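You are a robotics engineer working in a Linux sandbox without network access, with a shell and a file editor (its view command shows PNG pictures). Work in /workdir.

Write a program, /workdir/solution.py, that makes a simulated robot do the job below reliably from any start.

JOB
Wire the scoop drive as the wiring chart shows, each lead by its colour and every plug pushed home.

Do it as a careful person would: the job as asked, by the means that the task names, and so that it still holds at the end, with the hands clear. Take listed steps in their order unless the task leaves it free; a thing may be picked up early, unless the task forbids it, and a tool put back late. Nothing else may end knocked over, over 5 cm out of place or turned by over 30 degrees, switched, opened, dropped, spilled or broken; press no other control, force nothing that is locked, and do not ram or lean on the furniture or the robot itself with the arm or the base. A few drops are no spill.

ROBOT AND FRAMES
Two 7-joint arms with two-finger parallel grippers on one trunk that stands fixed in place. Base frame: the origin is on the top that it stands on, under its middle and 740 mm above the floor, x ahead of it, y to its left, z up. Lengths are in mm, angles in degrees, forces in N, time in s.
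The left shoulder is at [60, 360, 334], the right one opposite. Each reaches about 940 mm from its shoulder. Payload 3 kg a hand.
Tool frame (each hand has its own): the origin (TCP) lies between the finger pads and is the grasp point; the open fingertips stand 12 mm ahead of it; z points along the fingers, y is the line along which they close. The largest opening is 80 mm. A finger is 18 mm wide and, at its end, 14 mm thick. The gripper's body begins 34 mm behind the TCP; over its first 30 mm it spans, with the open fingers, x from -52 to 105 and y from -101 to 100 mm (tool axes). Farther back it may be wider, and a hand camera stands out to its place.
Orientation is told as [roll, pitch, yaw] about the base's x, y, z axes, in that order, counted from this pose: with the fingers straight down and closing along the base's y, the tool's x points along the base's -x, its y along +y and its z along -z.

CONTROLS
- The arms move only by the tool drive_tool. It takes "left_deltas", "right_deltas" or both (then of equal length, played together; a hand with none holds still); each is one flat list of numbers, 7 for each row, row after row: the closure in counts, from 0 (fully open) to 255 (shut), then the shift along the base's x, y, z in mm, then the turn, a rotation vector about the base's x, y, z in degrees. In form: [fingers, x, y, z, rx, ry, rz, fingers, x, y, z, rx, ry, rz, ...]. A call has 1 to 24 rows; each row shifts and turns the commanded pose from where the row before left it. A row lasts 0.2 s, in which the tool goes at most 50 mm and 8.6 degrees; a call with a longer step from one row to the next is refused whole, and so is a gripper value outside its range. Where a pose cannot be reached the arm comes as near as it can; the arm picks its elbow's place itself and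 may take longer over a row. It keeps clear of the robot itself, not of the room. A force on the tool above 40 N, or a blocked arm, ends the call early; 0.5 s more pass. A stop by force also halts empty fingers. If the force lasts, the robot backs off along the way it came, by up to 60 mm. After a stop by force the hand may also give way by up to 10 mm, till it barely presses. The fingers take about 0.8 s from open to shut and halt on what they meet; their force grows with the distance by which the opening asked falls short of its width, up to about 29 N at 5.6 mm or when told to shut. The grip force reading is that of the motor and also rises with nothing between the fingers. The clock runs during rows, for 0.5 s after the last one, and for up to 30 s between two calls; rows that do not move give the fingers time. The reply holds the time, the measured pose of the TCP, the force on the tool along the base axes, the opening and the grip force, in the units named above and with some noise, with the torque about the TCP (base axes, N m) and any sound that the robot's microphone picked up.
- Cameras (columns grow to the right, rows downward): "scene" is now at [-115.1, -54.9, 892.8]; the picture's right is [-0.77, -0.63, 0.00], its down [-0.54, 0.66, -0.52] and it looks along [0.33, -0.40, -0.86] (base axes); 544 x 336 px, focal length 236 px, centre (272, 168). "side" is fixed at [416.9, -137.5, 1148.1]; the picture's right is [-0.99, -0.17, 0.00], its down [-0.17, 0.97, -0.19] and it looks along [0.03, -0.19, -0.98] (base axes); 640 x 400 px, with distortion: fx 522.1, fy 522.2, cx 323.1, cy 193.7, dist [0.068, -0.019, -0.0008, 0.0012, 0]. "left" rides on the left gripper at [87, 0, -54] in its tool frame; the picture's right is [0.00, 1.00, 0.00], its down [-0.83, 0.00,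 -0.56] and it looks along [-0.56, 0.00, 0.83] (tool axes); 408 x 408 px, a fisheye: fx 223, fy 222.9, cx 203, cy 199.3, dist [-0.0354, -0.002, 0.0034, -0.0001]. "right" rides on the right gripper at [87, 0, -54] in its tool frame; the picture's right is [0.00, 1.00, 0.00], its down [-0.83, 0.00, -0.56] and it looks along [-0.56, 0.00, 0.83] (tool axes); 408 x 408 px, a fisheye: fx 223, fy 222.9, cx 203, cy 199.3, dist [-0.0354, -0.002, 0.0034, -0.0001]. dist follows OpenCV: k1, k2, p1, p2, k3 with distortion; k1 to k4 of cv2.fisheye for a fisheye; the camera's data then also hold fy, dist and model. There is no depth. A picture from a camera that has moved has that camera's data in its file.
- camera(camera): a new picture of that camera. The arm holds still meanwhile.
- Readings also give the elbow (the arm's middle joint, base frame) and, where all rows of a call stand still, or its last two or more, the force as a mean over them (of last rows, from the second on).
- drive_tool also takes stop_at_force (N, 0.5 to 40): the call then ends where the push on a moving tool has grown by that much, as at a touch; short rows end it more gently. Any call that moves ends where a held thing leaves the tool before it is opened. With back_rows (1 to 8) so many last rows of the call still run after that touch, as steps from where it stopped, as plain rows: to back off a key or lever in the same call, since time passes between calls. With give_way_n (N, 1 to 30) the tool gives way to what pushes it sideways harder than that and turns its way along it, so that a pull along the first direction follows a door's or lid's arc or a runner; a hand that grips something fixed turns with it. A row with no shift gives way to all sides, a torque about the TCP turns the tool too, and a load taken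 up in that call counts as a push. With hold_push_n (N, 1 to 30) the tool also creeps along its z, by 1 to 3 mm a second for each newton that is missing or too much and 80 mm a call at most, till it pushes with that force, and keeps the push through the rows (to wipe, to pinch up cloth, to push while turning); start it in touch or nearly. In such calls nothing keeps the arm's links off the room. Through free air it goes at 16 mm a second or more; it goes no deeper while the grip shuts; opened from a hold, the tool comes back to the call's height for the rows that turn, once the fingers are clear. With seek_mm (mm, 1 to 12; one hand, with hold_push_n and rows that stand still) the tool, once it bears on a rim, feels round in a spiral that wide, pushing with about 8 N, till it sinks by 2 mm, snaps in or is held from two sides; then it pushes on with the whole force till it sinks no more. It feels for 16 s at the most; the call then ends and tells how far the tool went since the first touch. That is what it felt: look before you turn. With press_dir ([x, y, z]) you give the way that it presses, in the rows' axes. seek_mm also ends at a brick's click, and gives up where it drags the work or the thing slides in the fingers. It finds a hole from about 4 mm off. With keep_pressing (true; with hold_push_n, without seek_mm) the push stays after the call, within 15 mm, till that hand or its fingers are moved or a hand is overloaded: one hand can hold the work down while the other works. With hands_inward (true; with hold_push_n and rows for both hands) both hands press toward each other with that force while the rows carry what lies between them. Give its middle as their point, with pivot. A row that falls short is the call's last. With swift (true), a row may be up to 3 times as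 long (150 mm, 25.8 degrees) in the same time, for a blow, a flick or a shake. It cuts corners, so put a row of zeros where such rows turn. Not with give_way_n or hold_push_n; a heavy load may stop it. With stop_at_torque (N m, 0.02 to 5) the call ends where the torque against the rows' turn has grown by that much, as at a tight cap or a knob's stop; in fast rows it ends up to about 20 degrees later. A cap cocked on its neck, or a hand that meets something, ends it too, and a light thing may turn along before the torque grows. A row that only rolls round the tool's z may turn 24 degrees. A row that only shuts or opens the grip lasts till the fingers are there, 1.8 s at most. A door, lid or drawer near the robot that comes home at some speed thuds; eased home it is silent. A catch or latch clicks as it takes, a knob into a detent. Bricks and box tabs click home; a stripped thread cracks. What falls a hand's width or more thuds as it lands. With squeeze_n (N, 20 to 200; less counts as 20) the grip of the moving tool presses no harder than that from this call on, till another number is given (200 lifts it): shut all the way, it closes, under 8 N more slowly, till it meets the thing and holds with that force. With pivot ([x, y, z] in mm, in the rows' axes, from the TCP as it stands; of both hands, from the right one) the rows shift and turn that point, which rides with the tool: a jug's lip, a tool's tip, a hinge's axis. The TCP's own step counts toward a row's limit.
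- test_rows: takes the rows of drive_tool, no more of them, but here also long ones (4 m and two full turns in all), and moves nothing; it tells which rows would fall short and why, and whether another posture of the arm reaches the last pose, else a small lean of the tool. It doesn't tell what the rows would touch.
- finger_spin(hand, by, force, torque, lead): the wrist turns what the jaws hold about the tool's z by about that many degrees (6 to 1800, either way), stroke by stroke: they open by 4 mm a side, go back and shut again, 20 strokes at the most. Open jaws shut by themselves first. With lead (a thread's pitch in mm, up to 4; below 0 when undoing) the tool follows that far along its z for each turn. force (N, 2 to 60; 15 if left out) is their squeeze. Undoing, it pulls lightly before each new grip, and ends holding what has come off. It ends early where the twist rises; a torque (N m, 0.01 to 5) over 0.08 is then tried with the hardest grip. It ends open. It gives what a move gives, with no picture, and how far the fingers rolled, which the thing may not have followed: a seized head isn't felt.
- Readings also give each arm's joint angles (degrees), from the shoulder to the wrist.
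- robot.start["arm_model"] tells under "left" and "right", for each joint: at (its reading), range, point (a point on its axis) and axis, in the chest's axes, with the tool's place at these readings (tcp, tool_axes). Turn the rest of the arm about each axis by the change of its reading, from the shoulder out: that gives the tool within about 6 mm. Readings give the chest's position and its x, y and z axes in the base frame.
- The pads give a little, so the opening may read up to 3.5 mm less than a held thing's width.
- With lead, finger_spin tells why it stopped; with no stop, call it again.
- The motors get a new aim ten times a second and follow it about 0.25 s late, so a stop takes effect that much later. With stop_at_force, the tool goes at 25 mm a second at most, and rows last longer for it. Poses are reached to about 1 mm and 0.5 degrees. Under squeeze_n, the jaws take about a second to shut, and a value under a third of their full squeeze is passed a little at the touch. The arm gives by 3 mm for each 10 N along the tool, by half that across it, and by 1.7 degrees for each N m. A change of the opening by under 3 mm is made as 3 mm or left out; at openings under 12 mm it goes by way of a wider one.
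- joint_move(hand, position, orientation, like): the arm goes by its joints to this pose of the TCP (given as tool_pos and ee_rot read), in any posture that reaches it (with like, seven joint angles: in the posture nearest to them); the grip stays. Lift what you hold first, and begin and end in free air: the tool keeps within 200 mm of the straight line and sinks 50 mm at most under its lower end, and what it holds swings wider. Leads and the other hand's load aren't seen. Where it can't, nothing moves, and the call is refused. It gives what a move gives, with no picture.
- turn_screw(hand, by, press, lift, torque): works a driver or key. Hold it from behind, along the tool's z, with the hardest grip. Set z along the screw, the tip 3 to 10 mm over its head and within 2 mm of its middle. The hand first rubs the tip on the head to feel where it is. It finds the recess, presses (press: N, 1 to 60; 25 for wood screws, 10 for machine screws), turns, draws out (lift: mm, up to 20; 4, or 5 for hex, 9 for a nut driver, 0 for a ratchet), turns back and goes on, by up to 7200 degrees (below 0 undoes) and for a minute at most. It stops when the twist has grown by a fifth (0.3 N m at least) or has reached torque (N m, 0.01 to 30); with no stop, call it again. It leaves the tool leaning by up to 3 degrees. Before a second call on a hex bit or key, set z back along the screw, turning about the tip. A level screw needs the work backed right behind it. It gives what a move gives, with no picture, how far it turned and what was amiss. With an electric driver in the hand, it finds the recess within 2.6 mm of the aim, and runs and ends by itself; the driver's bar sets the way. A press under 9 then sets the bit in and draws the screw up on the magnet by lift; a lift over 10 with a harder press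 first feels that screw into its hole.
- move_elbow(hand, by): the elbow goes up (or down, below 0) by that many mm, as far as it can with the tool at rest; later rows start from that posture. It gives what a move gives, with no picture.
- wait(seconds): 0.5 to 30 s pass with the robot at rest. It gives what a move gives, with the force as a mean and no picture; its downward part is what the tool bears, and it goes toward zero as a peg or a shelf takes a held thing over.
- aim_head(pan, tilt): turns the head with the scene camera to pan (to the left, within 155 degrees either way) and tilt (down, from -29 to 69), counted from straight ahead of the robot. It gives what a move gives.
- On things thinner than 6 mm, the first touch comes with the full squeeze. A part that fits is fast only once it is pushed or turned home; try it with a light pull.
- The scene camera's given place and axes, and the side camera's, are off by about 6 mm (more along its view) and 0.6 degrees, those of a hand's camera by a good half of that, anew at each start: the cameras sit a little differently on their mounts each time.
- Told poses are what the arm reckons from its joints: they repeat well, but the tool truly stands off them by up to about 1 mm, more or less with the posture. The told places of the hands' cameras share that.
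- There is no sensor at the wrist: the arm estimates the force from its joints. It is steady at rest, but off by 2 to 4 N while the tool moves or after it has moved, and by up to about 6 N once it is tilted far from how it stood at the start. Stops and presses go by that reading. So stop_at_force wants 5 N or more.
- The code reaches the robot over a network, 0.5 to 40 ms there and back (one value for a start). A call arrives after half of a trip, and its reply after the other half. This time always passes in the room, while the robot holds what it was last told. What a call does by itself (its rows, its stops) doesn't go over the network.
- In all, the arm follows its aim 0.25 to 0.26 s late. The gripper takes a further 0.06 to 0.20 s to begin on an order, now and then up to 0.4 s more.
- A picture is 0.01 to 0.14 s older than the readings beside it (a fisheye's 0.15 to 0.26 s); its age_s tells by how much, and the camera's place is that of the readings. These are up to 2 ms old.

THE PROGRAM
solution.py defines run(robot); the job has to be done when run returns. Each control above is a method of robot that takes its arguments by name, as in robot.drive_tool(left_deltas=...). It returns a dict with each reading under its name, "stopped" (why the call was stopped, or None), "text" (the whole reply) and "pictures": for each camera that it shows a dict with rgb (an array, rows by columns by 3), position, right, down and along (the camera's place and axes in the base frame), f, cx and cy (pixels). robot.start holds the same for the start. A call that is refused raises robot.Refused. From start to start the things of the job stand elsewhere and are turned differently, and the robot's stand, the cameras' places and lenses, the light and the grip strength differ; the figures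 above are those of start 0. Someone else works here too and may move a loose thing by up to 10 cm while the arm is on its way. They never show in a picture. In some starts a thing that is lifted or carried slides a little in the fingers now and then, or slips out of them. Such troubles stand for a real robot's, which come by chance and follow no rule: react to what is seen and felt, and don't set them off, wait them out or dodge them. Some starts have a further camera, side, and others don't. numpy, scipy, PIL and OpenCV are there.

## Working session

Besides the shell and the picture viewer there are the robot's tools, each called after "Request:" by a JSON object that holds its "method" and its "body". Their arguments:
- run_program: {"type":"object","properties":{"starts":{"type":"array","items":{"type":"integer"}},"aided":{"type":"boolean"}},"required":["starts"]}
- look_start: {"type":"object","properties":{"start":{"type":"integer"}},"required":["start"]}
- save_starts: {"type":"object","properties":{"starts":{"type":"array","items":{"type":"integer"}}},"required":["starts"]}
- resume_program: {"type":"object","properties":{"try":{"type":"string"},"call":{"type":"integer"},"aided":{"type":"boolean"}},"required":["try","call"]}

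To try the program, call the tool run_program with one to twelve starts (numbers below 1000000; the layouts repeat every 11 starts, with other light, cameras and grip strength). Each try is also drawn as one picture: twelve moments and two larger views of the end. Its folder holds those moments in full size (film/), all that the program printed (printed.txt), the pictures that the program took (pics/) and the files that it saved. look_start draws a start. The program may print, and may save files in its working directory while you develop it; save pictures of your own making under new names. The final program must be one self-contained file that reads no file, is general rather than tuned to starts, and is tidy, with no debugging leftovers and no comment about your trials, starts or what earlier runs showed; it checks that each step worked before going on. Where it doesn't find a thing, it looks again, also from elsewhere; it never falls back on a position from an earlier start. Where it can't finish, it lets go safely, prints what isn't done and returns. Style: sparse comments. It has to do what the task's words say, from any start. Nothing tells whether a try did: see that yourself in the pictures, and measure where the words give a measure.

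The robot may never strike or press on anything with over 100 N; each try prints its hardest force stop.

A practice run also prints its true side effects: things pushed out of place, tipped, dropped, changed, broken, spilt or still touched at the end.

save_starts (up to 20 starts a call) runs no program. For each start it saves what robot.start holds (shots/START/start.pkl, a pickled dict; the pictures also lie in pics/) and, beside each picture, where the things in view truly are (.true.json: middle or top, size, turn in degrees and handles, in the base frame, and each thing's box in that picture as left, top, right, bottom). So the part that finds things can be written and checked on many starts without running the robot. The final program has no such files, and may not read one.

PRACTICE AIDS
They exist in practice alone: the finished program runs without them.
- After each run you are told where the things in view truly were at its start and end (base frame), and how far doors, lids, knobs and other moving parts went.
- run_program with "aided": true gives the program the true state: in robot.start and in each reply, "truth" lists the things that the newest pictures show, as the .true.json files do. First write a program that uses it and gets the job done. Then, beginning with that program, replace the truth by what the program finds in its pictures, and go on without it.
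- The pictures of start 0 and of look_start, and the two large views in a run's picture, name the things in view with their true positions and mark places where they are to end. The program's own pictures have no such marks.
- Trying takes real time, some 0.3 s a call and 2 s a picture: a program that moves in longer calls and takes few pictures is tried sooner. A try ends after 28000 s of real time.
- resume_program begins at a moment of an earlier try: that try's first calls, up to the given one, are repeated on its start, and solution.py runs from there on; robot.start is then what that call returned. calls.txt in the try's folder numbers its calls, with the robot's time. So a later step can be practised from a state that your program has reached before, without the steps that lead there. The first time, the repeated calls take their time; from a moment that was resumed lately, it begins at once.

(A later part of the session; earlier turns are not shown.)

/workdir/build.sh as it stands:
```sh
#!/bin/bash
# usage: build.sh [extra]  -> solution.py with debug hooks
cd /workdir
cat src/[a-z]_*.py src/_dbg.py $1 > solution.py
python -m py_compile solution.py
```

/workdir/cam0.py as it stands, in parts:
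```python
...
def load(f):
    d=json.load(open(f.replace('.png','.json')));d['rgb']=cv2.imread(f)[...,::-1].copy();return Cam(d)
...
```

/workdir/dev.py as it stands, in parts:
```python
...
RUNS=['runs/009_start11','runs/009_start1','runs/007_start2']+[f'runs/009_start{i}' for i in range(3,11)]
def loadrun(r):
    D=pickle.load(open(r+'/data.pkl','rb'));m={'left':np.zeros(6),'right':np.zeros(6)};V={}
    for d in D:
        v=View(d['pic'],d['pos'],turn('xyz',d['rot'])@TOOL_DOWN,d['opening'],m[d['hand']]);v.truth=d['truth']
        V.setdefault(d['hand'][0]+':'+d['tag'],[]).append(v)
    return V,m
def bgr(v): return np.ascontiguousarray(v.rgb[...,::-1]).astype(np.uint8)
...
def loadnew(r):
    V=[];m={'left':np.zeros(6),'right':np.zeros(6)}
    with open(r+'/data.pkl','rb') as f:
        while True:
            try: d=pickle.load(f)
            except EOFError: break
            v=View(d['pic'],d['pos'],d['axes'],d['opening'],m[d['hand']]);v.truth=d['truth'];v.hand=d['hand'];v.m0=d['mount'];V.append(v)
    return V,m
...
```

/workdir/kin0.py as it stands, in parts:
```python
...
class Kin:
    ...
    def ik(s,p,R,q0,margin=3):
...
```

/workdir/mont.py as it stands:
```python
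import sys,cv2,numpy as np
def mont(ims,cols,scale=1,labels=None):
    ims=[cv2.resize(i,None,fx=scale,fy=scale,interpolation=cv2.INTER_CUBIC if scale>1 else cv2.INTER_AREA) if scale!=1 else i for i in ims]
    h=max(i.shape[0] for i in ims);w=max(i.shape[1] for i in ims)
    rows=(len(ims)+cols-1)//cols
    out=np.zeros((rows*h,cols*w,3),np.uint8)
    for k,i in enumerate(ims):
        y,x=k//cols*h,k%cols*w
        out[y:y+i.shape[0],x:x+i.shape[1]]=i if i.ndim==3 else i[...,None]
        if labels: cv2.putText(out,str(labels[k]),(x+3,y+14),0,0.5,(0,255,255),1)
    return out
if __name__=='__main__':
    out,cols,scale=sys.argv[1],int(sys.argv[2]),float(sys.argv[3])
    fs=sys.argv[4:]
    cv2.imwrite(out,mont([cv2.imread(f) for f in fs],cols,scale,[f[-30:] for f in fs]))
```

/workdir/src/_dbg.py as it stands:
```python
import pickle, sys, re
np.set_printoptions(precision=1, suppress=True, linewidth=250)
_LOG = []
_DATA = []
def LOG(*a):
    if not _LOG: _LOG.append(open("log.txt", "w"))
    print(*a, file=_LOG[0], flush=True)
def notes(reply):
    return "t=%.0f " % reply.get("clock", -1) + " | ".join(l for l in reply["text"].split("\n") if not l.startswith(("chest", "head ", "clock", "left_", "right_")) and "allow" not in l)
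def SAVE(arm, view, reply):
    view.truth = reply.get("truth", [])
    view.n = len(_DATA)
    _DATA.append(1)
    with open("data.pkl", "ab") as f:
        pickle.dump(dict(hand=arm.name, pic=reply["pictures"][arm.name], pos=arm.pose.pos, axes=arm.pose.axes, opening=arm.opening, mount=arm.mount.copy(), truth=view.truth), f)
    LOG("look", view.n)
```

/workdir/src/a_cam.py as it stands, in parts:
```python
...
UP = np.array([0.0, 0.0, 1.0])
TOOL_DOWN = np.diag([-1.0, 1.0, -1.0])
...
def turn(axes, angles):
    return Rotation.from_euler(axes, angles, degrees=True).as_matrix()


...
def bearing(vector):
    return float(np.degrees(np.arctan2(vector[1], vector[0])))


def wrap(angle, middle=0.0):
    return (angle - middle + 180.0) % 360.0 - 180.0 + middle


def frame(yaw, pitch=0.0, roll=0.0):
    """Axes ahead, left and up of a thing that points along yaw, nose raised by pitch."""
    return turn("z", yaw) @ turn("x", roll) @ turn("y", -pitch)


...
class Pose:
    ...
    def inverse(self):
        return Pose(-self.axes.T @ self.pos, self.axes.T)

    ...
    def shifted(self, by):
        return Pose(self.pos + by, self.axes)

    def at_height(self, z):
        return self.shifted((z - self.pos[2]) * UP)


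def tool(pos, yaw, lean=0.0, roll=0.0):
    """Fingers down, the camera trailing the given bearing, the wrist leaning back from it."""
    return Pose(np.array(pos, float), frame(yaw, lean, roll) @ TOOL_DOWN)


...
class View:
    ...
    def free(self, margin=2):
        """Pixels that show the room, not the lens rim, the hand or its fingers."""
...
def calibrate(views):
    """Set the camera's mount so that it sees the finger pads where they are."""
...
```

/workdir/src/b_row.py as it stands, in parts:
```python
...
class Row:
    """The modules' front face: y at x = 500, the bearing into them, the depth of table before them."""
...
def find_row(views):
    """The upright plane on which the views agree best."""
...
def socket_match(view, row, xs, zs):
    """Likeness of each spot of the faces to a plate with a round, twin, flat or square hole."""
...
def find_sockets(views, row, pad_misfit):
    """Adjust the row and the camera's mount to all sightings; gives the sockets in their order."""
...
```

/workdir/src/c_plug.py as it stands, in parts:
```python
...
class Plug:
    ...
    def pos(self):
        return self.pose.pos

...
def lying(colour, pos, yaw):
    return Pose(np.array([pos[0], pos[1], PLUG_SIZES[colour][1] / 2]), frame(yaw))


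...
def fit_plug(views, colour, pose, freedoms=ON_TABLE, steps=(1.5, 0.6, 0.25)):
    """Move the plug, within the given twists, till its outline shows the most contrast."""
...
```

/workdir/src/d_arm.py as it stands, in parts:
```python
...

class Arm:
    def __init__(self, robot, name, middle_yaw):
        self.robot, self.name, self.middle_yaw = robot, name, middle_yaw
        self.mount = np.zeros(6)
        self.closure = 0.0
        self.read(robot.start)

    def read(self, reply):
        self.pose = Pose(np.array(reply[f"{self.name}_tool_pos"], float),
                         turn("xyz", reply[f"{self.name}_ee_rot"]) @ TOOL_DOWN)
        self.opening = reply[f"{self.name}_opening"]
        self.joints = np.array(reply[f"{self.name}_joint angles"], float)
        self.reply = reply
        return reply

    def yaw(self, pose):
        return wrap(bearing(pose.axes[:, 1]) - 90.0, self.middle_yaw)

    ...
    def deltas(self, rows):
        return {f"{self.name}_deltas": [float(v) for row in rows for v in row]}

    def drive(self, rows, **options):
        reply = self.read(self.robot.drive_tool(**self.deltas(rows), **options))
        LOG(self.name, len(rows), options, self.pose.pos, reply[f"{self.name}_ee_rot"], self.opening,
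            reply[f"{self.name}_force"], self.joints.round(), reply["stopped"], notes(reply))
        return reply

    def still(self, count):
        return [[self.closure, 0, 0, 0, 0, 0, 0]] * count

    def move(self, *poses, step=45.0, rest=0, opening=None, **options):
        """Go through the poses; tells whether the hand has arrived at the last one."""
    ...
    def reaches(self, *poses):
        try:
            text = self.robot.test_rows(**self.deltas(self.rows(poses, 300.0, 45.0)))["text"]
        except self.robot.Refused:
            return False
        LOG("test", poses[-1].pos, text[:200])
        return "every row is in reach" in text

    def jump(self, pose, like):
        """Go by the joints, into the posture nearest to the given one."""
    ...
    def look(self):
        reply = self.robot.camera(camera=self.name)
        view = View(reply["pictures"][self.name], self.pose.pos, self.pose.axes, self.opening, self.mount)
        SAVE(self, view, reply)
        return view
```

```bash
cd /workdir && python - <<'EOF'
import re
s=open('src/d_arm.py').read()
s=s.replace('''class Arm:
    def __init__(self, robot, name, middle_yaw):
        self.robot, self.name, self.middle_yaw = robot, name, middle_yaw
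''','''SHOULDERS = {"left": np.array([60.0, 360.0, 0.0]), "right": np.array([60.0, -360.0, 0.0])}
# The wrist turns this far either way from a yaw that leads the arm's own bearing.
YAW_LEAD, YAW_RANGE = 45.0, 164.0


class Arm:
    def __init__(self, robot, name):
        self.robot, self.name = robot, name
''')
s=s.replace("return wrap(bearing(pose.axes[:, 1]) - 90.0, self.middle_yaw)","return wrap(bearing(pose.axes[:, 1]) - 90.0, bearing(pose.pos - SHOULDERS[self.name]) + YAW_LEAD)")
open('src/d_arm.py','w').write(s)
EOF
cat > x3.py <<'EOF'
def sweep(robot,a,x0,dx,y,z,yaw,lean):
    rows=a.rows([tool([x0,y,z],yaw,lean)],400,60);n=len(rows)
    rows+=[[a.closure,dx,0,0,0,0,0]]*(24-n)
    t=robot.test_rows(**a.deltas(rows))['text'];m=re.search(r'\(row (\d+): (.*?); short by ([\d.]+)',t)
    if not m: return 'ok%d'%(x0+dx*(24-n))
    return '%d%s'%(x0+dx*(int(m[1])-n)-np.sign(dx)*float(m[3]),m[2].split()[-1][:4]) if int(m[1])>n else 'NO'
def run(robot):
    a=Arm(robot,'right');l=Arm(robot,'left')
    l.move(tool([*l.pose.pos[:2],440],0),tool([450,150,480],0))
    a.move(tool([500,-320,240],90,-10),opening=20)
    for yaw,lean in ((200,12),(180,12),(180,22),(180,0),(135,12),(90,12),(90,25),(45,12),(0,12),(0,0),(0,-12),(-45,12),(-90,12)):
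        LOG('R',yaw,lean,[[sweep(robot,a,440,-12,y,z,yaw,lean) for y in (-200,-290,-380)] for z in (18,110)],[[sweep(robot,a,720,12,y,z,yaw,lean) for y in (-200,-350)] for z in (18,110)])
    a.move(tool([450,-450,330],0))
    q1=-125
    a.jump(tool([60+400*np.cos(np.radians(q1)),-360+400*np.sin(np.radians(q1)),400],q1),[q1,-20,0,130,0,70,0])
    l.move(tool([300,-60,420],-60),tool([300,-260,240],-30,0),opening=20)
    for yaw,lean in ((0,12),(-30,12),(-60,12),(-90,12),(-135,12),(45,12),(90,12),(0,-8),(30,-8),(-30,-8),(-90,-8),(90,-8)):
        LOG('L',yaw,lean,[sweep(robot,l,320,-12,y,18,yaw,lean) for y in (-210,-270,-320,-380)],[[sweep(robot,l,300,14,y,z,yaw,lean) for y in (-270,-320,-380)] for z in (18,110)])
EOF
./build.sh x3.py
```

```text
(no output)
```

Request:
{"method": "run_program", "body": {"starts": [0], "aided": true}}

```text
start 0: the program ran to its end; ended at 26 s after 255 calls; force stops 0; side effects: none; picture: runs/014_start0/film.png
truly, at the start (base frame, mm): red lead middle [143.0, -237.0, 4.0]; red plug middle [-13.0, -255.0, 7.0], turned 99.0 degrees; red plug middle [297.0, -208.0, 7.0], turned -81.0 degrees; orange lead middle [240.0, -240.0, 3.0]; orange plug middle [85.0, -225.0, 7.0], turned 84.0 degrees; orange plug middle [397.0, -256.0, 7.0], turned -96.0 degrees; black lead middle [650.0, -241.0, 3.0]; black plug middle [472.0, -196.0, 6.0], turned 76.0 degrees; black plug middle [827.0, -286.0, 6.0], turned -104.0 degrees; green lead middle [729.0, -311.0, 3.0]; green plug middle [543.0, -320.0, 6.0], turned 93.0 degrees; green plug middle [916.0, -301.0, 6.0], turned -87.0 degrees; blue lead middle [459.0, -407.0, 3.0]; blue plug middle [231.0, -396.0, 7.0], turned 87.0 degrees; blue plug middle [687.0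, -418.0, 7.0], turned -93.0 degrees; wiring chart middle [496.0, 33.0, 140.0], turned 0.0 degrees
truly, at the end (base frame, mm): red lead middle [143.0, -237.0, 4.0]; red plug middle [-13.0, -255.0, 7.0], turned 99.0 degrees; red plug middle [297.0, -208.0, 7.0], turned -81.0 degrees; orange lead middle [240.0, -240.0, 3.0]; orange plug middle [85.0, -225.0, 7.0], turned 84.0 degrees; orange plug middle [397.0, -256.0, 7.0], turned -96.0 degrees; black lead middle [650.0, -241.0, 3.0]; black plug middle [472.0, -196.0, 6.0], turned 76.0 degrees; black plug middle [827.0, -286.0, 6.0], turned -104.0 degrees; green lead middle [729.0, -311.0, 3.0]; green plug middle [543.0, -320.0, 6.0], turned 93.0 degrees; green plug middle [916.0, -301.0, 6.0], turned -87.0 degrees; blue lead middle [459.0, -407.0, 3.0]; blue plug middle [231.0, -396.0, 7.0], turned 87.0 degrees; blue plug middle [687.0, -418.0, 7.0], turned -93.0 degrees; wiring chart middle [496.0, 33.0, 140.0], turned 0.0 degrees
```

```bash
cd /workdir && grep -E "^(R|L) " runs/014_start0/log.txt | tr -d "'" | cut -c1-250; grep -h -A4 RAKE runs/010_start*/log.txt | grep -E "RAKE|stop_at" | cut -c1-190 | head -40
```

```text
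R 200 12 [[ok188, 250body, 244shou], [209shou, 308shou, 319shou]] [[799stre, 819stre], [806stre, 825stre]]
R 180 12 [[ok176, 244shou, 256body], [221shou, 273shou, 296body]] [[800stre, 817stre], [807stre, 822stre]]
R 180 22 [[ok188, 208shou, 254shou], [ok188, 235shou, 257body]] [[762stre, 778stre], [768stre, 783stre]]
R 180 0 [[ok176, 203body, 214body], [266shou, 318shou, 340body]] [[843stre, 859stre], [851stre, 867stre]]
R 135 12 [[196body, 236body, 238shou], [256shou, 290shou, 284shou]] [[817stre, 828stre], [825stre, 835stre]]
R 90 12 [[170body, 273shou, 260body], [285shou, 317shou, 309shou]] [[849stre, 857stre], [858stre, 866stre]]
R 90 25 [[175body, 265body, 257body], [296shou, 326shou, 293shou]] [[852stre, 852stre], [863stre, 862stre]]
R 45 12 [[221body, 256body, 253body], [297shou, 339shou, 340shou]] [[874stre, 885stre], [885stre, 895stre]]
R 0 12 [[191body, 269body, 283body], [294shou, 351body, 345shou]] [[880stre, 896stre], [892stre, 907stre]]
R 0 0 [[ok176, 257body, 271body], [266shou, 313shou, 320shou]] [[843stre, 859stre], [852stre, 867stre]]
R 0 -12 [[ok176, 241body, 259body], [221shou, 268shou, 281shou]] [[800stre, 816stre], [807stre, 823stre]]
R -45 12 [[ok188, 256body, 251body], [268shou, 328shou, 353shou]] [[864stre, 885stre], [875stre, 896stre]]
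R -90 12 [[ok200, 244body, 269shou], [221shou, 295shou, 323body]] [[834stre, 858stre], [842stre, 866stre]]
L 0 12 [184body, 253body, 281body, 296body] [[590stre, 518stre, 400stre], [607stre, 537stre, 425stre]]
L -30 12 [209body, 238body, 236body, 280body] [[608stre, 541stre, 439stre], [ok622, 560stre, 462stre]]
L -60 12 [187body, 249body, 265body, 251body] [[611stre, 549stre, 453stre], [ok622, 567stre, 474stre]]
L -90 12 [ok56, 223body, 259body, 266body] [[598stre, 537stre, 444stre], [ok608, 554stre, 467stre]]
L -135 12 [73body, 177body, 202body, 229body] [[558stre, 495stre, 397stre], [571stre, 510stre, 418stre]]
L 45 12 [230body, 256body, 283arm, NO] [[539stre, 456stre, NO], [554stre, NO, NO]]
L 90 12 [NO, NO, NO, NO] [[NO, NO, NO], [NO, NO, NO]]
L 0 -8 [161body, 229body, 259body, 260body] [[524stre, 453stre, 335stre], [536stre, 467stre, 355stre]]
L 30 -8 [193body, 242body, 253body, 239arm] [[545stre, 477stre, 369stre], [557stre, 491stre, 390stre]]
L -30 -8 [199body, 220body, 221body, NO] [[509stre, 433stre, 306stre], [522stre, 447stre, 322stre]]
L -90 -8 [136body, 241body, 265body, NO] [[515stre, 433stre, NO], [529stre, 448stre, NO]]
L 90 -8 [241body, NO, NO, NO] [[NO, NO, NO], [NO, NO, NO]]
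RAKE ('red', 297.0, -208.0, 7.0) 59.30096025372989
right 2 {'stop_at_force': 12} [ 297.2 -179.6   15.5] [-0.1, -15.1, 89.9] 12.0 [0.3, 0.9, 1.5] [  28.   18.   15.  156.  120.    7. -167.] None t=48 
RAKE ('orange', 397.0, -256.0, 7.0) 107.38106360032197
right 2 {'stop_at_force': 12} [ 396.6 -227.7   15.3] [-0.1, -4.8, 89.8] 12.0 [0.8, 0.6, 1.3] [ -14.   37.   43.  136.  121.  -24. -190.] None t=57 
RAKE ('black', 472.0, -196.0, 6.0) 47.44117192154037
right 5 {'stop_at_force': 12} [ 472.  -164.    16.1] [-0.2, -24.8, 89.9] 12.0 [-0.4, 0.1, 0.2] [ -33.   60.   60.  120.  121.  -28. -208.] None t=68 
RAKE ('red', 311.0, -232.0, 7.0) 83.45685996148978
right 2 {'stop_at_force': 12} [ 310.9 -204.5   16.6] [0.2, -5.3, 89.8] 12.0 [-1.8, -0.1, 7.8] [ 112.   37.  -58.  161.  101.   34. -131.] stopped in row 2 (right hand): the force on the tool
RAKE ('orange', 450.0, -229.0, 7.0) 79.90124346203774
right 2 {'stop_at_force': 12} [ 449.5 -200.5   14.5] [-0.2, -5.1, 90.0] 12.0 [-1.1, -0.9, 0.2] [  94.   50.  -60.  142.   89.   45. -128.] None t=57 
RAKE ('black', 524.0, -214.0, 6.0) 64.60555471262204
right 2 {'stop_at_force': 12} [ 523.9 -182.7   15.7] [0.0, -15.0, 90.2] 12.0 [0.8, -1.6, 2.8] [  80.   52.  -57.  130.   90.   53. -132.] None t=64 
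RAKE ('orange', 497.0, -222.0, 7.0) 72.0
right 2 {'stop_at_force': 12} [ 497.1 -194.1   23.1] [0.0, -4.7, 90.1] 12.0 [1.7, 0.3, 1.9] [ 17.  25.   4. 142.  14.  12. -82.] stopped in row 2 (right hand): the force on the tool changed 
RAKE ('black', 441.0, -259.0, 6.0) 109.0
right 2 {'stop_at_force': 12} [ 441.7 -227.6   14.8] [0.1, -5.0, 90.2] 12.0 [2.2, 0.8, 0.9] [  9.  22.  10. 152.  14.   4. -86.] None t=54 
RAKE ('green', 471.0, -187.0, 6.0) 37.0
right 3 {'stop_at_force': 12} [ 470.4 -157.9   79.6] [0.2, -25.2, 89.8] 12.0 [0.1, -1.2, 1.2] [   3.   16.   22.  145.   60.   20. -123.] stopped in row 1 (right hand): the force on the tool
RAKE ('green', 844.0, -195.0, 6.0) 44.99999999999998
right 2 {'stop_at_force': 12} [ 843.6 -163.7   17.5] [0.1, -25.0, 90.0] 12.0 [1.6, -0.3, 1.7] [  7.  80.   7.  37.  21.  61. -92.] None t=68 stops so far: 1, the hardest at 57 N
RAKE ('red', 324.0, -197.0, 7.0) 47.000000000000014
right 2 {'stop_at_force': 12} [ 324.  -168.5   16.2] [0.0, -25.1, 90.2] 12.1 [0.1, 0.4, 1.3] [  26.   18.   11.  155.  113.   19. -167.] None t=46 
RAKE ('orange', 395.0, -260.0, 7.0) 110.0
right 2 {'stop_at_force': 12} [ 395.1 -231.9   13.4] [0.0, -5.3, 90.3] 12.1 [0.2, 1.3, 1.6] [  2.  21.  14. 160.  -3.  -2. -72.] None t=54 
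RAKE ('black', 519.0, -259.0, 6.0) 109.0
right 2 {'stop_at_force': 12} [ 518.4 -228.2   15.3] [0.0, -4.9, 90.2] 12.1 [-1.3, 3.5, 0.2] [-13.  31.  22. 138. -28.  14. -57.] None t=60 
```

```bash
cd /workdir && cat > t.py <<'EOF'
from dev import *
from kin0 import Kin
V,m=loadrun('runs/009_start1');print({k:len(v) for k,v in V.items()})
st=pickle.load(open('shots/1/start.pkl','rb'))
ks=[k for k in V if k.startswith('r:')]
S=V[ks[0]];row=find_row(S);print(row)
for s in (1,12): 
    import json
    for f in glob.glob(f'shots/{s}/pics/*.true.json'):
        print(s,[(t['name'],t['centre']) for t in json.load(open(f))['things'] if 'chart' in t['name']])
K=Kin(st,'right');print(K.rng)
for x in (840,865,890):
  for lean in (12,25,35,45):
    out=[]
    for roll in (0,-5,-10,-15):
        T=tool([x,-166,45],90,lean,roll);q,e=K.ik(T.pos,T.axes,np.array([10,60,0,60,0,60,-80.]),1);out.append('%.1f(q4 %d)'%(e,q[3]))
    print(x,lean,out)
EOF
python t.py; ls runs/009_start1/pics | grep png | head -30; grep -h -E "^SEEK" runs/011_*/log.txt
```

```text
{'r:s1': 1, 'r:s2': 1, 'r:s0': 1, 'r:chart': 1, 'r:k0': 1, 'r:k1': 1, 'r:k2': 1, 'r:c80': 1, 'r:c20': 1, 'r:p orange plug': 1, 'r:p black plug': 2, 'r:p green plug': 1, 'r:p blue plug': 1, 'l:ls': 1, 'l:c80': 1, 'l:c20': 1, 'l:ls0': 1}
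Row(y=np.float64(-288.0), yaw=86.0, depth=0.0)
1 [('wiring chart', [512.0, 37.0, 140.0])]
1 [('wiring chart', [512.0, 37.0, 140.0])]
1 [('wiring chart', [512.0, 37.0, 140.0])]
1 [('wiring chart', [512.0, 37.0, 140.0])]
12 [('wiring chart', [512.0, 37.0, 140.0])]
12 [('wiring chart', [512.0, 37.0, 140.0])]
12 [('wiring chart', [512.0, 37.0, 140.0])]
12 [('wiring chart', [512.0, 37.0, 140.0])]
[[-164.  164.]
 [ -99.   99.]
 [-164.  164.]
 [   6.  174.]
 [-164.  164.]
 [ -33.  179.]
 [-209.  119.]]
840 12 ['0.0(q4 43)', '0.0(q4 55)', '0.0(q4 63)', '0.0(q4 69)']
840 25 ['0.0(q4 47)', '0.0(q4 58)', '0.0(q4 64)', '0.0(q4 69)']
840 35 ['0.0(q4 48)', '0.0(q4 56)', '0.0(q4 62)', '0.0(q4 67)']
840 45 ['0.0(q4 45)', '0.0(q4 53)', '0.0(q4 59)', '0.0(q4 64)']
865 12 ['12.5(q4 26)', '1.1(q4 26)', '0.0(q4 48)', '0.0(q4 57)']
865 25 ['9.0(q4 26)', '0.0(q4 33)', '0.0(q4 49)', '0.0(q4 58)']
865 35 ['8.3(q4 26)', '0.0(q4 19)', '0.0(q4 47)', '0.0(q4 56)']
865 45 ['9.4(q4 26)', '1.2(q4 26)', '0.0(q4 42)', '0.0(q4 50)']
890 12 ['30.5(q4 26)', '19.5(q4 26)', '8.8(q4 26)', '0.0(q4 34)']
890 25 ['27.3(q4 26)', '17.0(q4 26)', '7.1(q4 26)', '0.0(q4 37)']
890 35 ['26.6(q4 26)', '17.4(q4 26)', '8.4(q4 26)', '0.0(q4 26)']
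890 45 ['27.6(q4 26)', '19.7(q4 26)', '12.0(q4 26)', '4.5(q4 26)']
000_left.png
000_right.png
000_scene.png
000_side.png
005_right.png
007_right.png
010_right.png
012_right.png
014_right.png
017_right.png
019_right.png
021_right.png
024_right.png
029_right.png
034_right.png
039_right.png
044_right.png
049_right.png
058_left.png
060_left.png
063_left.png
065_left.png
SEEK green 5 off [-1.   0.5  0.9] True
SEEK green 8 off [-0.5  0.1  0. ] True
SEEK blue 9 off [-0.6  0.3  0.2] True
SEEK blue 6 off [-0.3  0.4 -0.2] True
SEEK orange 3 off [-0.1  0.6 -0.1] True
SEEK black 7 off [-0.1 -0.5 -0.3] True
SEEK black 4 off [-0.1  0.2 -0.2] True
SEEK green 5 off [-0.2  1.2 -0.4] True
SEEK blue 9 off [-0.6 -1.5  0.2] True
SEEK blue 6 off [-0.4 -0.2 -0.2] True
SEEK black 4 off [ 0.1 -1.4  1. ] True
SEEK green 5 off [-0.6 -0.7  1.2] True
SEEK green 8 off [-0.5 -2.2  0.8] True
SEEK blue 6 off [ 0.1 -1.1  0.7] True
SEEK blue 9 off [ -2.3 -20.6   0.7] False
```

```bash
cd /workdir && cat > t.py <<'EOF'
from dev import *
for r in RUNS[:3]:
    V,m=loadrun(r)
    S=[V[k][0] for k in ('r:s0','r:s1','r:s2')];row=find_row(S)
    f=calibrate([V['r:c80'][0],V['r:c20'][0]])
    s=find_sockets(S+[V[k][0] for k in ('r:k0','r:k1','r:k2')],row,f);print(r,row,None if s is None else s[:,0])
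V,m=loadrun('runs/009_start1')
cv2.imwrite('v/a.png',mont([bgr(V[k][0]) for k in ('r:k2','r:chart')]+[cv2.imread('runs/009_start1/pics/000_side.png')],3,1.3))
EOF
python t.py
```

```text
runs/009_start11 Row(y=np.float64(-152.0), yaw=90.0, depth=0.0) None
runs/009_start1 Row(y=np.float64(-149.61214067419326), yaw=np.float64(90.02894308080946), depth=0.0) [191.25 302.88 368.73 465.92 516.2  566.2  616.23 713.34 779.41 892.04]
runs/007_start2 Row(y=np.float64(-200.01508737445036), yaw=np.float64(90.13270257390825), depth=0.0) [140.22 252.33 318.43 415.64 465.78 515.73 565.7  662.7  728.99 841.53]
```

View /workdir/v/a.png

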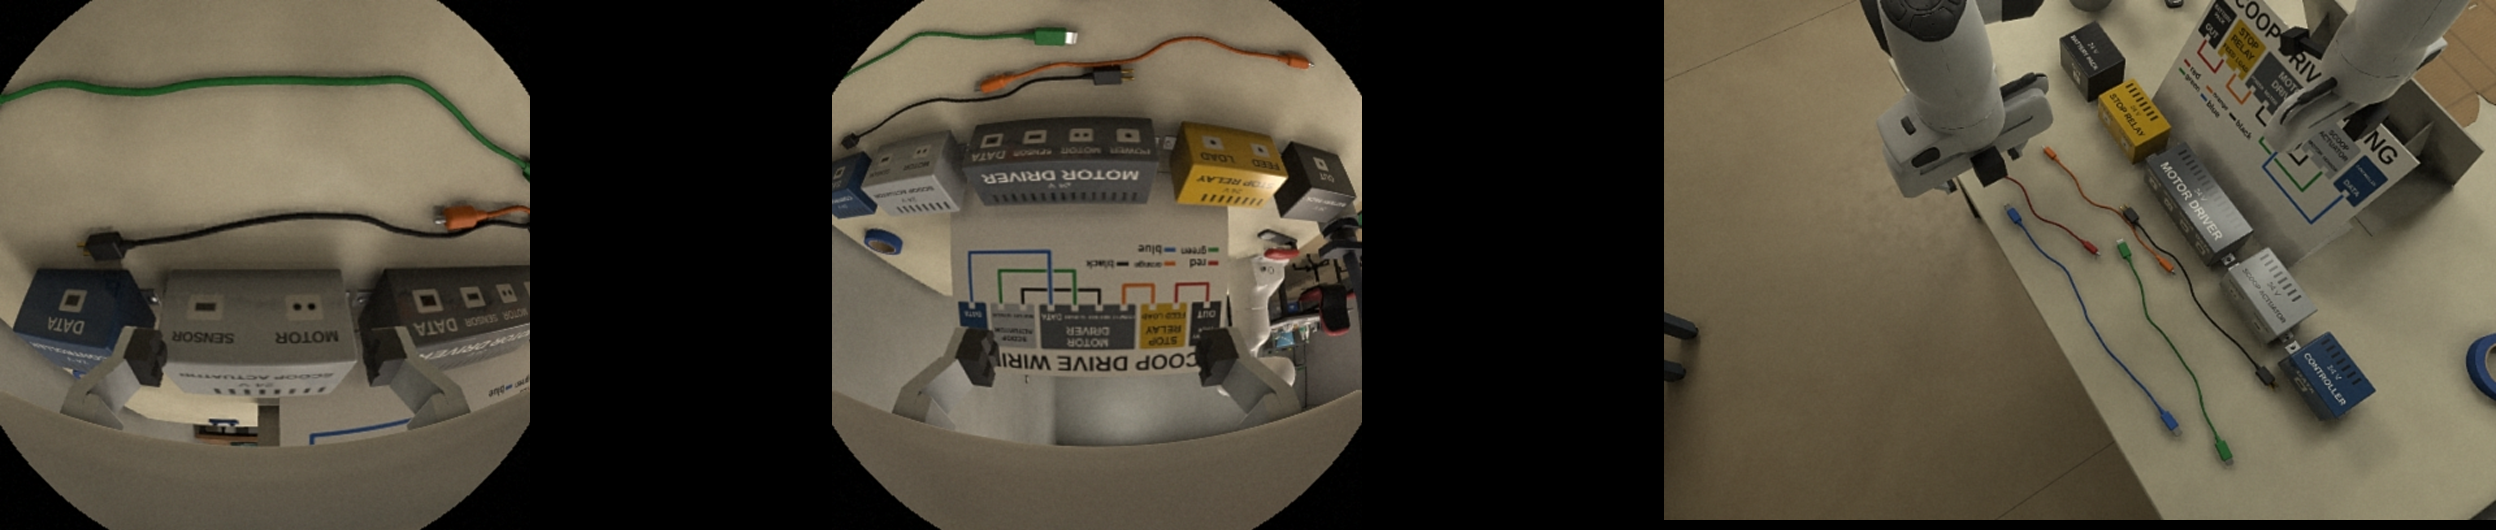

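```bash
cd /workdir && cat > x4.py <<'EOF'
def tr(v,c,p):
    T=[t for t in v.truth if t['name']==c+' plug']
    if not T: return None
    return min(T,key=lambda t:np.linalg.norm(np.array(t['centre'])-p))
def run(robot):
    a=Arm(robot,'right');l=Arm(robot,'left')
    l.move(tool([*l.pose.pos[:2],440],0),tool([450,150,480],0))
    a.move(tool([600,-320,240],90,-10),tool([600,-320,70],90,-10),rest=2);c=[a.look()];a.move(rest=6,opening=23);c.append(a.look());calibrate(c)
    sock=np.array([892,-150,34.]);where=np.array([830,-358,7.])
    for lean in (5,12,20,28):
        LOG('REACH',lean,[(r,a.reaches(tool([892,-166,45],90,lean,-r))) for r in (13,15,16,17,18,20)])
    for twist,depth in ((0,0),(18,3),(18,5.5),(18,1.5),(10,4)):
        a.move(a.pose.at_height(110),tool([where[0],where[1],110],0,12),rest=2,opening=36)
        v=a.look();t=tr(v,'blue',where);LOG('TRUE',t)
        plug=fit_plug([v],'blue',lying('blue',t['centre'],t['yaw']+90));LOG('FIT',plug.pos,plug.yaw,plug.score)
        lean=12;th=np.radians(twist)
        axes=frame(0,lean,-twist)@TOOL_DOWN
        if twist:
            R=turn('x',-twist);d=8*np.sin(th)-7*np.cos(th)+depth
            G=Pose(R@np.array([-3.5,-0.87*twist/18,-d+12*np.cos(np.radians(lean))]),axes)
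        else: G=Pose(np.array([-3.5,0,11.1]),axes)
        g=plug.pose@G
        a.move(g.at_height(40),opening=27);a.move(g,stop_at_force=12);LOG('AT',a.pose.pos-g.pos,g.pos)
        a.move(rest=6,opening=0);LOG('SHUT',twist,depth,a.opening)
        a.move(a.pose.at_height(75),step=15,rest=2);v=a.look();LOG('LIFT',a.opening,(a.pose@G.inverse()).pos,tr(v,'blue',a.pose.pos))
        seat=Pose(sock-[0,13,0],frame(90,0,twist-18))@G
        a.move(seat.shifted([-30,-90,30]),seat.shifted([0,-35,0]),step=25,rest=2);v=a.look();LOG('STAND',a.opening,(a.pose@G.inverse()).pos,tr(v,'blue',a.pose.pos))
        a.move(seat.shifted([0,-16,0]),step=12)
        r=a.drive(a.still(5),hold_push_n=24,seek_mm=4,press_dir=[0,1,0])
        v=a.look();LOG('SEEK',twist,depth,'off',a.pose.pos-seat.pos,'snap' in r['text'],a.opening,tr(v,'blue',a.pose.pos),notes(r))
        a.move(seat.shifted([0,-40,0]),step=6,rest=1);v=a.look();LOG('OUT',a.opening,tr(v,'blue',a.pose.pos),notes(a.reply))
        where=np.array([800,-350,7.]);p=lying('blue',where,0)@G
        a.move(a.pose.at_height(75),p.at_height(75),p.shifted(UP*12),step=25);a.move(p.shifted(UP*2),stop_at_force=10);a.move(rest=3,opening=30)
    a.move(a.pose.at_height(110))
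EOF
./build.sh x4.py
```

```text
(no output)
```

Request:
{"method": "run_program", "body": {"starts": [1], "aided": true}}

```text
start 1: the program ran to its end; ended at 179 s after 115 calls; force stops 0; side effects: wd blue lead a on the floor; wd blue lead b on the floor; picture: runs/015_start1/film.png
truly, at the start (base frame, mm): red lead middle [356.0, -360.0, 3.0]; red plug middle [207.0, -410.0, 7.0], turned 109.0 degrees; red plug middle [505.0, -310.0, 7.0], turned -71.0 degrees; orange lead middle [451.0, -242.0, 3.0]; orange plug middle [297.0, -274.0, 7.0], turned 102.0 degrees; orange plug middle [604.0, -211.0, 7.0], turned -78.0 degrees; black lead middle [670.0, -196.0, 3.0]; black plug middle [488.0, -211.0, 6.0], turned 95.0 degrees; black plug middle [853.0, -180.0, 6.0], turned -85.0 degrees; green lead middle [726.0, -285.0, 3.0]; green plug middle [541.0, -259.0, 6.0], turned 82.0 degrees; green plug middle [910.0, -310.0, 6.0], turned -98.0 degrees; blue lead middle [603.0, -378.0, 3.0]; blue plug middle [375.0, -398.0, 7.0], turned 95.0 degrees; blue plug middle [830.0, -358.0, 7.0], turned -85.0 degrees; wiring chart middle [512.0, 37.0, 140.0], turned 1.0 degrees
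truly, at the end (base frame, mm): red lead middle [356.0, -360.0, 3.0]; red plug middle [505.0, -310.0, 7.0], turned -71.0 degrees; orange lead middle [451.0, -242.0, 3.0]; orange plug middle [297.0, -274.0, 7.0], turned 102.0 degrees; orange plug middle [604.0, -211.0, 7.0], turned -78.0 degrees; black lead middle [670.0, -196.0, 3.0]; black plug middle [488.0, -211.0, 6.0], turned 95.0 degrees; black plug middle [853.0, -180.0, 6.0], turned -85.0 degrees; green lead middle [726.0, -285.0, 3.0]; green plug middle [541.0, -259.0, 6.0], turned 82.0 degrees; green plug middle [910.0, -310.0, 6.0], turned -98.0 degrees; blue lead middle [759.0, -446.0, -324.0]; blue plug middle [763.0, -494.0, -533.0], turned -49.0 degrees; blue plug middle [741.0, -524.0, -131.0], turned 129.0 degrees; wiring chart middle [512.0, 37.0, 140.0], turned 1.0 degrees; mailer leaflet middle [540.0, 237.0, 133.0], turned -180.0 degrees
```

```bash
cd /workdir && grep -E "^[A-Z]" runs/015_start1/log.txt | sed -e "s/'name': 'blue plug', //; s/'size': \[[^]]*\], //; s/, 'box': \[[^]]*\]//" | tr -d "'" | cut -c1-420
```

```text
REACH 5 [(13, False), (15, False), (16, True), (17, True), (18, True), (20, True)]
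REACH 12 [(13, False), (15, True), (16, True), (17, True), (18, True), (20, True)]
REACH 20 [(13, False), (15, True), (16, True), (17, True), (18, True), (20, True)]
REACH 28 [(13, False), (15, True), (16, True), (17, True), (18, True), (20, True)]
TRUE {centre: [830.0, -358.0, 7.0], yaw: -85.0, tilt: 90, foot_top_z: [0.0, 14.0]}
FIT [ 829.6 -357.8    7. ] 5.0 0.7804719448552355
AT [-0.7 -0.1 -1.2] [ 826.1 -358.1   18.1]
SHUT 0 0 15.3
LIFT 15.3 [ 829.  -357.4   63.5] {centre: [831.0, -358.0, 64.0], yaw: -85.0, tilt: 90, foot_top_z: [57.0, 71.0]}
STAND 15.3 [ 891.5 -198.5   34.1] {centre: [891.0, -197.0, 34.0], yaw: 0.0, tilt: 91, foot_top_z: [25.0, 44.0]}
SEEK 0 0 off [ -1.9 -11.5   0.7] False 15.3 {centre: [889.0, -174.0, 35.0], yaw: -1.0, tilt: 88, foot_top_z: [25.0, 45.0]} t=31 the right tool went since the first touch: [-1.6, 1.9, 0.5] | stopped in row 5 (right hand): it sank and bears again, or is held from two sides; the commanded pose is now the measured one
OUT 15.3 {centre: [891.0, -201.0, 35.0], yaw: 0.0, tilt: 89, foot_top_z: [25.0, 44.0]} t=33 
TRUE {centre: [805.0, -348.0, 7.0], yaw: -39.0, tilt: 90, foot_top_z: [0.0, 14.0]}
FIT [ 804.8 -348.3    7. ] 51.0 0.7486020064173853
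AT [ 0.6 -0.   2.9] [ 800.1 -349.    19.6]
SHUT 18 3 16.2
LIFT 15.3 [ 806.2 -348.4   60.4] {centre: [806.0, -349.0, 58.0], yaw: -38.0, tilt: 90, foot_top_z: [50.0, 66.0]}
STAND 15.3 [ 891.5 -198.    34. ] {centre: [892.0, -198.0, 31.0], yaw: 1.0, tilt: 90, foot_top_z: [23.0, 39.0]}
SEEK 18 3 off [-2.3 -8.2  5.8] False 15.0 {centre: [890.0, -174.0, 37.0], yaw: 0.0, tilt: 84, foot_top_z: [26.0, 47.0]} t=67 the right tool went since the first touch: [-2.5, 3.6, 5.7] | stopped in row 5 (right hand): it sank and bears again, or is held from two sides; the commanded pose is now the measured one
OUT 15.0 {centre: [893.0, -204.0, 31.0], yaw: 0.0, tilt: 88, foot_top_z: [21.0, 41.0]} t=69 
TRUE {centre: [807.0, -353.0, 7.0], yaw: -36.0, tilt: 89, foot_top_z: [0.0, 15.0]}
FIT [ 806.2 -353.6    7. ] 54.25 0.7462068725756222
AT [ 0.3 -0.5  4.9] [ 802.2 -355.    17.2]
SHUT 18 5.5 16.5
LIFT 15.3 [ 806.5 -354.1   61.2] {centre: [808.0, -355.0, 56.0], yaw: -35.0, tilt: 90, foot_top_z: [48.0, 64.0]}
STAND 15.3 [ 891.7 -198.3   34.2] {centre: [893.0, -198.0, 29.0], yaw: 1.0, tilt: 90, foot_top_z: [21.0, 38.0]}
SEEK 18 5.5 off [ -0.3 -10.3  -0.9] False 15.0 {centre: [894.0, -175.0, 27.0], yaw: 0.0, tilt: 80, foot_top_z: [13.0, 40.0]} t=106 the right tool went since the first touch: [-0.7, 2.1, -1.1]
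OUT 15.0 {centre: [894.0, -200.0, 27.0], yaw: 0.0, tilt: 80, foot_top_z: [14.0, 40.0]} t=108 
TRUE {centre: [808.0, -355.0, 9.0], yaw: -43.0, tilt: 86, foot_top_z: [-1.0, 19.0]}
FIT [ 808.  -353.8    7. ] 50.0 0.5902976012709852
AT [-0.1  0.1  1.1] [ 803.  -354.1   21. ]
SHUT 18 1.5 15.3
LIFT 15.3 [ 808.4 -353.8   60.3] {centre: [808.0, -354.0, 62.0], yaw: -40.0, tilt: 88, foot_top_z: [53.0, 72.0]}
STAND 15.3 [ 891.9 -198.1   34.4] {centre: [892.0, -198.0, 36.0], yaw: -1.0, tilt: 88, foot_top_z: [26.0, 46.0]}
SEEK 18 1.5 off [-2.  -9.8  0. ] False 15.0 {centre: [890.0, -174.0, 36.0], yaw: 0.0, tilt: 85, foot_top_z: [25.0, 47.0]} t=136 the right tool went since the first touch: [-2.2, 2.3, 0.7] | stopped in row 5 (right hand): it sank and bears again, or is held from two sides; the commanded pose is now the measured one
OUT 15.0 {centre: [892.0, -203.0, 36.0], yaw: 0.0, tilt: 87, foot_top_z: [26.0, 47.0]} t=138 
TRUE {centre: [807.0, -353.0, 8.0], yaw: -40.0, tilt: 85, foot_top_z: [-1.0, 17.0]}
FIT [ 807.3 -354.     7. ] 52.25 0.7565272871825656
AT [-0.   0.4 -0.8] [ 803.7 -355.6   20.1]
SHUT 10 4 15.3
LIFT 15.3 [ 807.4 -353.7   62.5] {centre: [807.0, -353.0, 65.0], yaw: -38.0, tilt: 89, foot_top_z: [56.0, 74.0]}
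STAND 15.3 [ 892.6 -197.7   33.4] {centre: [892.0, -198.0, 36.0], yaw: 0.0, tilt: 89, foot_top_z: [26.0, 45.0]}
SEEK 10 4 off [ -2.3 -10.1  -0.3] False 15.3 {centre: [889.0, -174.0, 36.0], yaw: -1.0, tilt: 86, foot_top_z: [25.0, 46.0]} t=171 the right tool went since the first touch: [-2.1, 2.2, -1.4] | stopped in row 5 (right hand): it sank and bears again, or is held from two sides; the commanded pose is now the measured one
OUT 15.3 {centre: [892.0, -203.0, 36.0], yaw: 0.0, tilt: 88, foot_top_z: [26.0, 46.0]} t=172 
```

```bash
cd /workdir && cat > x4.py <<'EOF'
def tr(v,c,p):
    T=[t for t in v.truth if t['name']==c+' plug']
    if not T: return None
    return min(T,key=lambda t:np.linalg.norm(np.array(t['centre'])-p))
def run(robot):
    a=Arm(robot,'right');l=Arm(robot,'left')
    l.move(tool([*l.pose.pos[:2],440],0),tool([450,150,480],0))
    a.move(tool([600,-320,240],90,-10),tool([600,-320,70],90,-10),rest=2);c=[a.look()];a.move(rest=6,opening=23);c.append(a.look());calibrate(c)
    far=np.array([892,-150,34.]);jig=np.array([616.2,-150,34.]);where=np.array([830,-358,7.]);I=np.array([0,1.,0])
    a.move(a.pose.at_height(110),tool([where[0],where[1],110],0,12),rest=2,opening=36)
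    v=a.look();t=tr(v,'blue',where)
    plug=fit_plug([v],'blue',lying('blue',t['centre'],t['yaw']+90))
    G=Pose(np.array([-3.5,0,11.1]),frame(0,12)@TOOL_DOWN);g=plug.pose@G
    a.move(g.at_height(40),opening=24);a.move(g,stop_at_force=12);a.move(rest=5,opening=0)
    seat=Pose(jig-13*I,frame(90))@G
    a.move(a.pose.at_height(75),seat.shifted([100,-110,30]),seat.shifted(-35*I),step=25,rest=1);a.move(seat.shifted(-16*I),step=12)
    r=a.drive(a.still(5),hold_push_n=8,seek_mm=4,press_dir=[0,1,0])
    a.move(rest=2)
    v=a.look();LOG('JIG',a.pose.pos-seat.pos,a.reply['right_force'],tr(v,'blue',a.pose.pos),notes(r))
    P=Pose((a.pose@G.inverse()).pos,frame(90))
    a.move(rest=4,opening=28);v=a.look();LOG('FREE',P.pos,tr(v,'blue',a.pose.pos))
    ax=frame(0,10,-17)@TOOL_DOWN
    N=Pose(np.array([-24.0,0,0])-6*ax[:,2],ax)
    a.move(a.pose.shifted(-21*I),P@N,step=10,rest=1);v=a.look();LOG('AROUND',a.reply['right_force'],tr(v,'blue',a.pose.pos))
    a.move(rest=6,opening=0);v=a.look();LOG('NECK',a.opening,a.reply['right_force'],tr(v,'blue',a.pose.pos))
    a.move(a.pose.shifted(-30*I),step=6,rest=1);v=a.look();LOG('OUT',a.opening,(a.pose@N.inverse()).pos,tr(v,'blue',a.pose.pos),notes(a.reply))
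    for dx,dz in ((0,0),(2,0),(0,2),(-1.5,-1.5)):
        seat=Pose(far-13*I,frame(90))@N
        a.move(a.pose.shifted(-20*I),seat.shifted(-35*I),step=25,rest=1);v=a.look();LOG('STAND',a.opening,(a.pose@N.inverse()).pos,tr(v,'blue',a.pose.pos))
        a.move(seat.shifted(np.array([dx,-16,dz])),step=12)
        r=a.drive(a.still(5),hold_push_n=24 if dx<0 else 8,seek_mm=4,press_dir=[0,1,0])
        v=a.look();LOG('SEEK',dx,dz,'off',a.pose.pos-seat.pos,'snap' in r['text'],a.opening,tr(v,'blue',a.pose.pos),notes(r))
        if dx<0: break
        a.move(a.pose.shifted(-25*I),step=6)
    a.move(rest=4,opening=24);a.move(a.pose.shifted(-15*I+30*UP),a.pose.shifted(-40*I).at_height(110));v=a.look();LOG('END',tr(v,'blue',far))
EOF
./build.sh x4.py
cat > lg.sh <<'EOF'
#!/bin/bash
grep -hE "^[A-Z]" $1/log.txt | sed -E -e "s/'name': '[a-z]* plug', //; s/'size': \[[^]]*\], //; s/, 'box': \[[^]]*\]//; s/; the commanded pose[^|]*//; s/([0-9])\.0([],])/\1\2/g" | tr -d "'" | cut -c1-${2:-300}
EOF
chmod +x lg.sh
```

```text
(no output)
```

Request:
{"method": "run_program", "body": {"starts": [1], "aided": true}}

```text
start 1: the program ran to its end; ended at 129 s after 49 calls; force stops 0; side effects: none; picture: runs/016_start1/film.png
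truly, at the start (base frame, mm): red lead middle [356.0, -360.0, 3.0]; red plug middle [207.0, -410.0, 7.0], turned 109.0 degrees; red plug middle [505.0, -310.0, 7.0], turned -71.0 degrees; orange lead middle [451.0, -242.0, 3.0]; orange plug middle [297.0, -274.0, 7.0], turned 102.0 degrees; orange plug middle [604.0, -211.0, 7.0], turned -78.0 degrees; black lead middle [670.0, -196.0, 3.0]; black plug middle [488.0, -211.0, 6.0], turned 95.0 degrees; black plug middle [853.0, -180.0, 6.0], turned -85.0 degrees; green lead middle [726.0, -285.0, 3.0]; green plug middle [541.0, -259.0, 6.0], turned 82.0 degrees; green plug middle [910.0, -310.0, 6.0], turned -98.0 degrees; blue lead middle [603.0, -378.0, 3.0]; blue plug middle [375.0, -398.0, 7.0], turned 95.0 degrees; blue plug middle [830.0, -358.0, 7.0], turned -85.0 degrees; wiring chart middle [512.0, 37.0, 140.0], turned 1.0 degrees
truly, at the end (base frame, mm): red lead middle [356.0, -360.0, 3.0]; red plug middle [505.0, -310.0, 7.0], turned -71.0 degrees; orange lead middle [451.0, -242.0, 3.0]; orange plug middle [297.0, -274.0, 7.0], turned 102.0 degrees; orange plug middle [604.0, -211.0, 7.0], turned -78.0 degrees; black lead middle [670.0, -196.0, 3.0]; black plug middle [488.0, -211.0, 6.0], turned 95.0 degrees; black plug middle [853.0, -180.0, 6.0], turned -85.0 degrees; green lead middle [726.0, -285.0, 3.0]; green plug middle [541.0, -259.0, 6.0], turned 82.0 degrees; green plug middle [910.0, -310.0, 6.0], turned -98.0 degrees; blue lead middle [763.0, -324.0, 4.0]; blue plug middle [548.0, -378.0, 7.0], turned 91.0 degrees; blue plug middle [920.0, -181.0, 7.0], turned -27.0 degrees; wiring chart middle [512.0, 37.0, 140.0], turned 1.0 degrees; mailer leaflet middle [540.0, 237.0, 133.0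], turned -180.0 degrees
```

```bash
cd /workdir && ./lg.sh runs/016_start1 340
```

```text
JIG [-1.3 -6.2 -0.2] [1.4, -1.7, 0.1] {centre: [615, -167, 35], yaw: -1, tilt: 89, foot_top_z: [27, 42]} t=33 the right tool went since the first touch: [-0.9, 4.7, 0.3] | stopped in row 5 (right hand): it sank and bears again, or is held from two sides
FREE [ 615.  -169.3   33.8] {centre: [615, -167, 34], yaw: -1, tilt: 90, foot_top_z: [27, 41]}
AROUND [1.5, -1.1, -0.3] {centre: [615, -167, 34], yaw: -1, tilt: 90, foot_top_z: [27, 41]}
NECK 6.3 [2.1, -0.5, 0.1] {centre: [615, -167, 34], yaw: 0, tilt: 90, foot_top_z: [27, 41]}
OUT 6.3 [ 615.1 -199.3   33.9] {centre: [615, -197, 34], yaw: -1, tilt: 90, foot_top_z: [27, 41]} t=41 
STAND 6.3 [ 892.5 -197.8   33.8] {centre: [892, -196, 34], yaw: -1, tilt: 90, foot_top_z: [27, 41]}
SEEK 0 0 off [  0.2 -11.3  -0.3] False 6.6 {centre: [891, -172, 33], yaw: 3, tilt: 92, foot_top_z: [25, 41]} t=63 the right tool went since the first touch: [0.2, 2.5, -0.3]
STAND 6.6 [ 891.9 -197.3   33.9] {centre: [891, -195, 33], yaw: 3, tilt: 90, foot_top_z: [25, 41]}
SEEK 2 0 off [  1.8 -13.5   0.4] False 6.6 {centre: [894, -175, 33], yaw: 0, tilt: 92, foot_top_z: [24, 43]} t=84 the right tool went since the first touch: [0, 0.8, 0.9]
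STAND 6.6 [ 892.3 -197.5   33.9] {centre: [892, -196, 33], yaw: 0, tilt: 92, foot_top_z: [24, 42]}
SEEK 0 2 off [ -7.  -11.5   1.7] False 6.6 {centre: [887, -173, 34], yaw: -7, tilt: 90, foot_top_z: [26, 42]} t=104 the right tool went since the first touch: [-7.2, 1.9, -0.4]
STAND 6.6 [ 891.5 -197.2   34.1] {centre: [893, -196, 32], yaw: -4, tilt: 89, foot_top_z: [24, 40]}
SEEK -1.5 -1.5 off [ -0.8 -13.9  -0.6] False 6.6 {centre: [891, -175, 31], yaw: 1, tilt: 87, foot_top_z: [21, 41]} t=126 the right tool went since the first touch: [-0.4, 0.2, 0.4]
END {centre: [920, -181, 7], yaw: -27, tilt: 90, foot_top_z: [0, 14]}
```

```bash
cd /workdir && sed -n 22,32p runs/016_start1/calls.txt | cut -c1-120; cat > t.py <<'EOF'
from dev import *
V,m=loadnew('runs/016_start1')
m['right'][:]=V[-1].m0
row=Row(-149.6,90.0)
for k,x in ((7,615),(8,890)):
    v=V[k];steps=np.arange(-22,22.1,1/3);match,free=socket_match(v,row,x+steps,34+steps);i,j=np.unravel_index(np.argmax(match),match.shape);print(match[i,j],free[i,j],x+steps[j],34+steps[i],v.tcp)
cv2.imwrite('v/a.png',mont([bgr(V[k])[60:330,70:340] for k in (4,6,7,8,9,15)],3,2))
EOF
python t.py
```

```text
22 41.1 s drive_tool
23 41.1 s camera
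24 44.5 s drive_tool
25 44.5 s camera
26 45.5 s drive_tool
27 62.6 s drive_tool
28 62.6 s camera
29 64.2 s drive_tool
30 65.3 s drive_tool
31 65.3 s camera
32 66.4 s drive_tool
0.85699314 0.0 616.3333333333333 34.999999999999915 [ 613.4 -224.3   39.6]
0.84321237 0.0 891.6666666666666 35.33333333333325 [ 890.8 -222.9   39.4]
```

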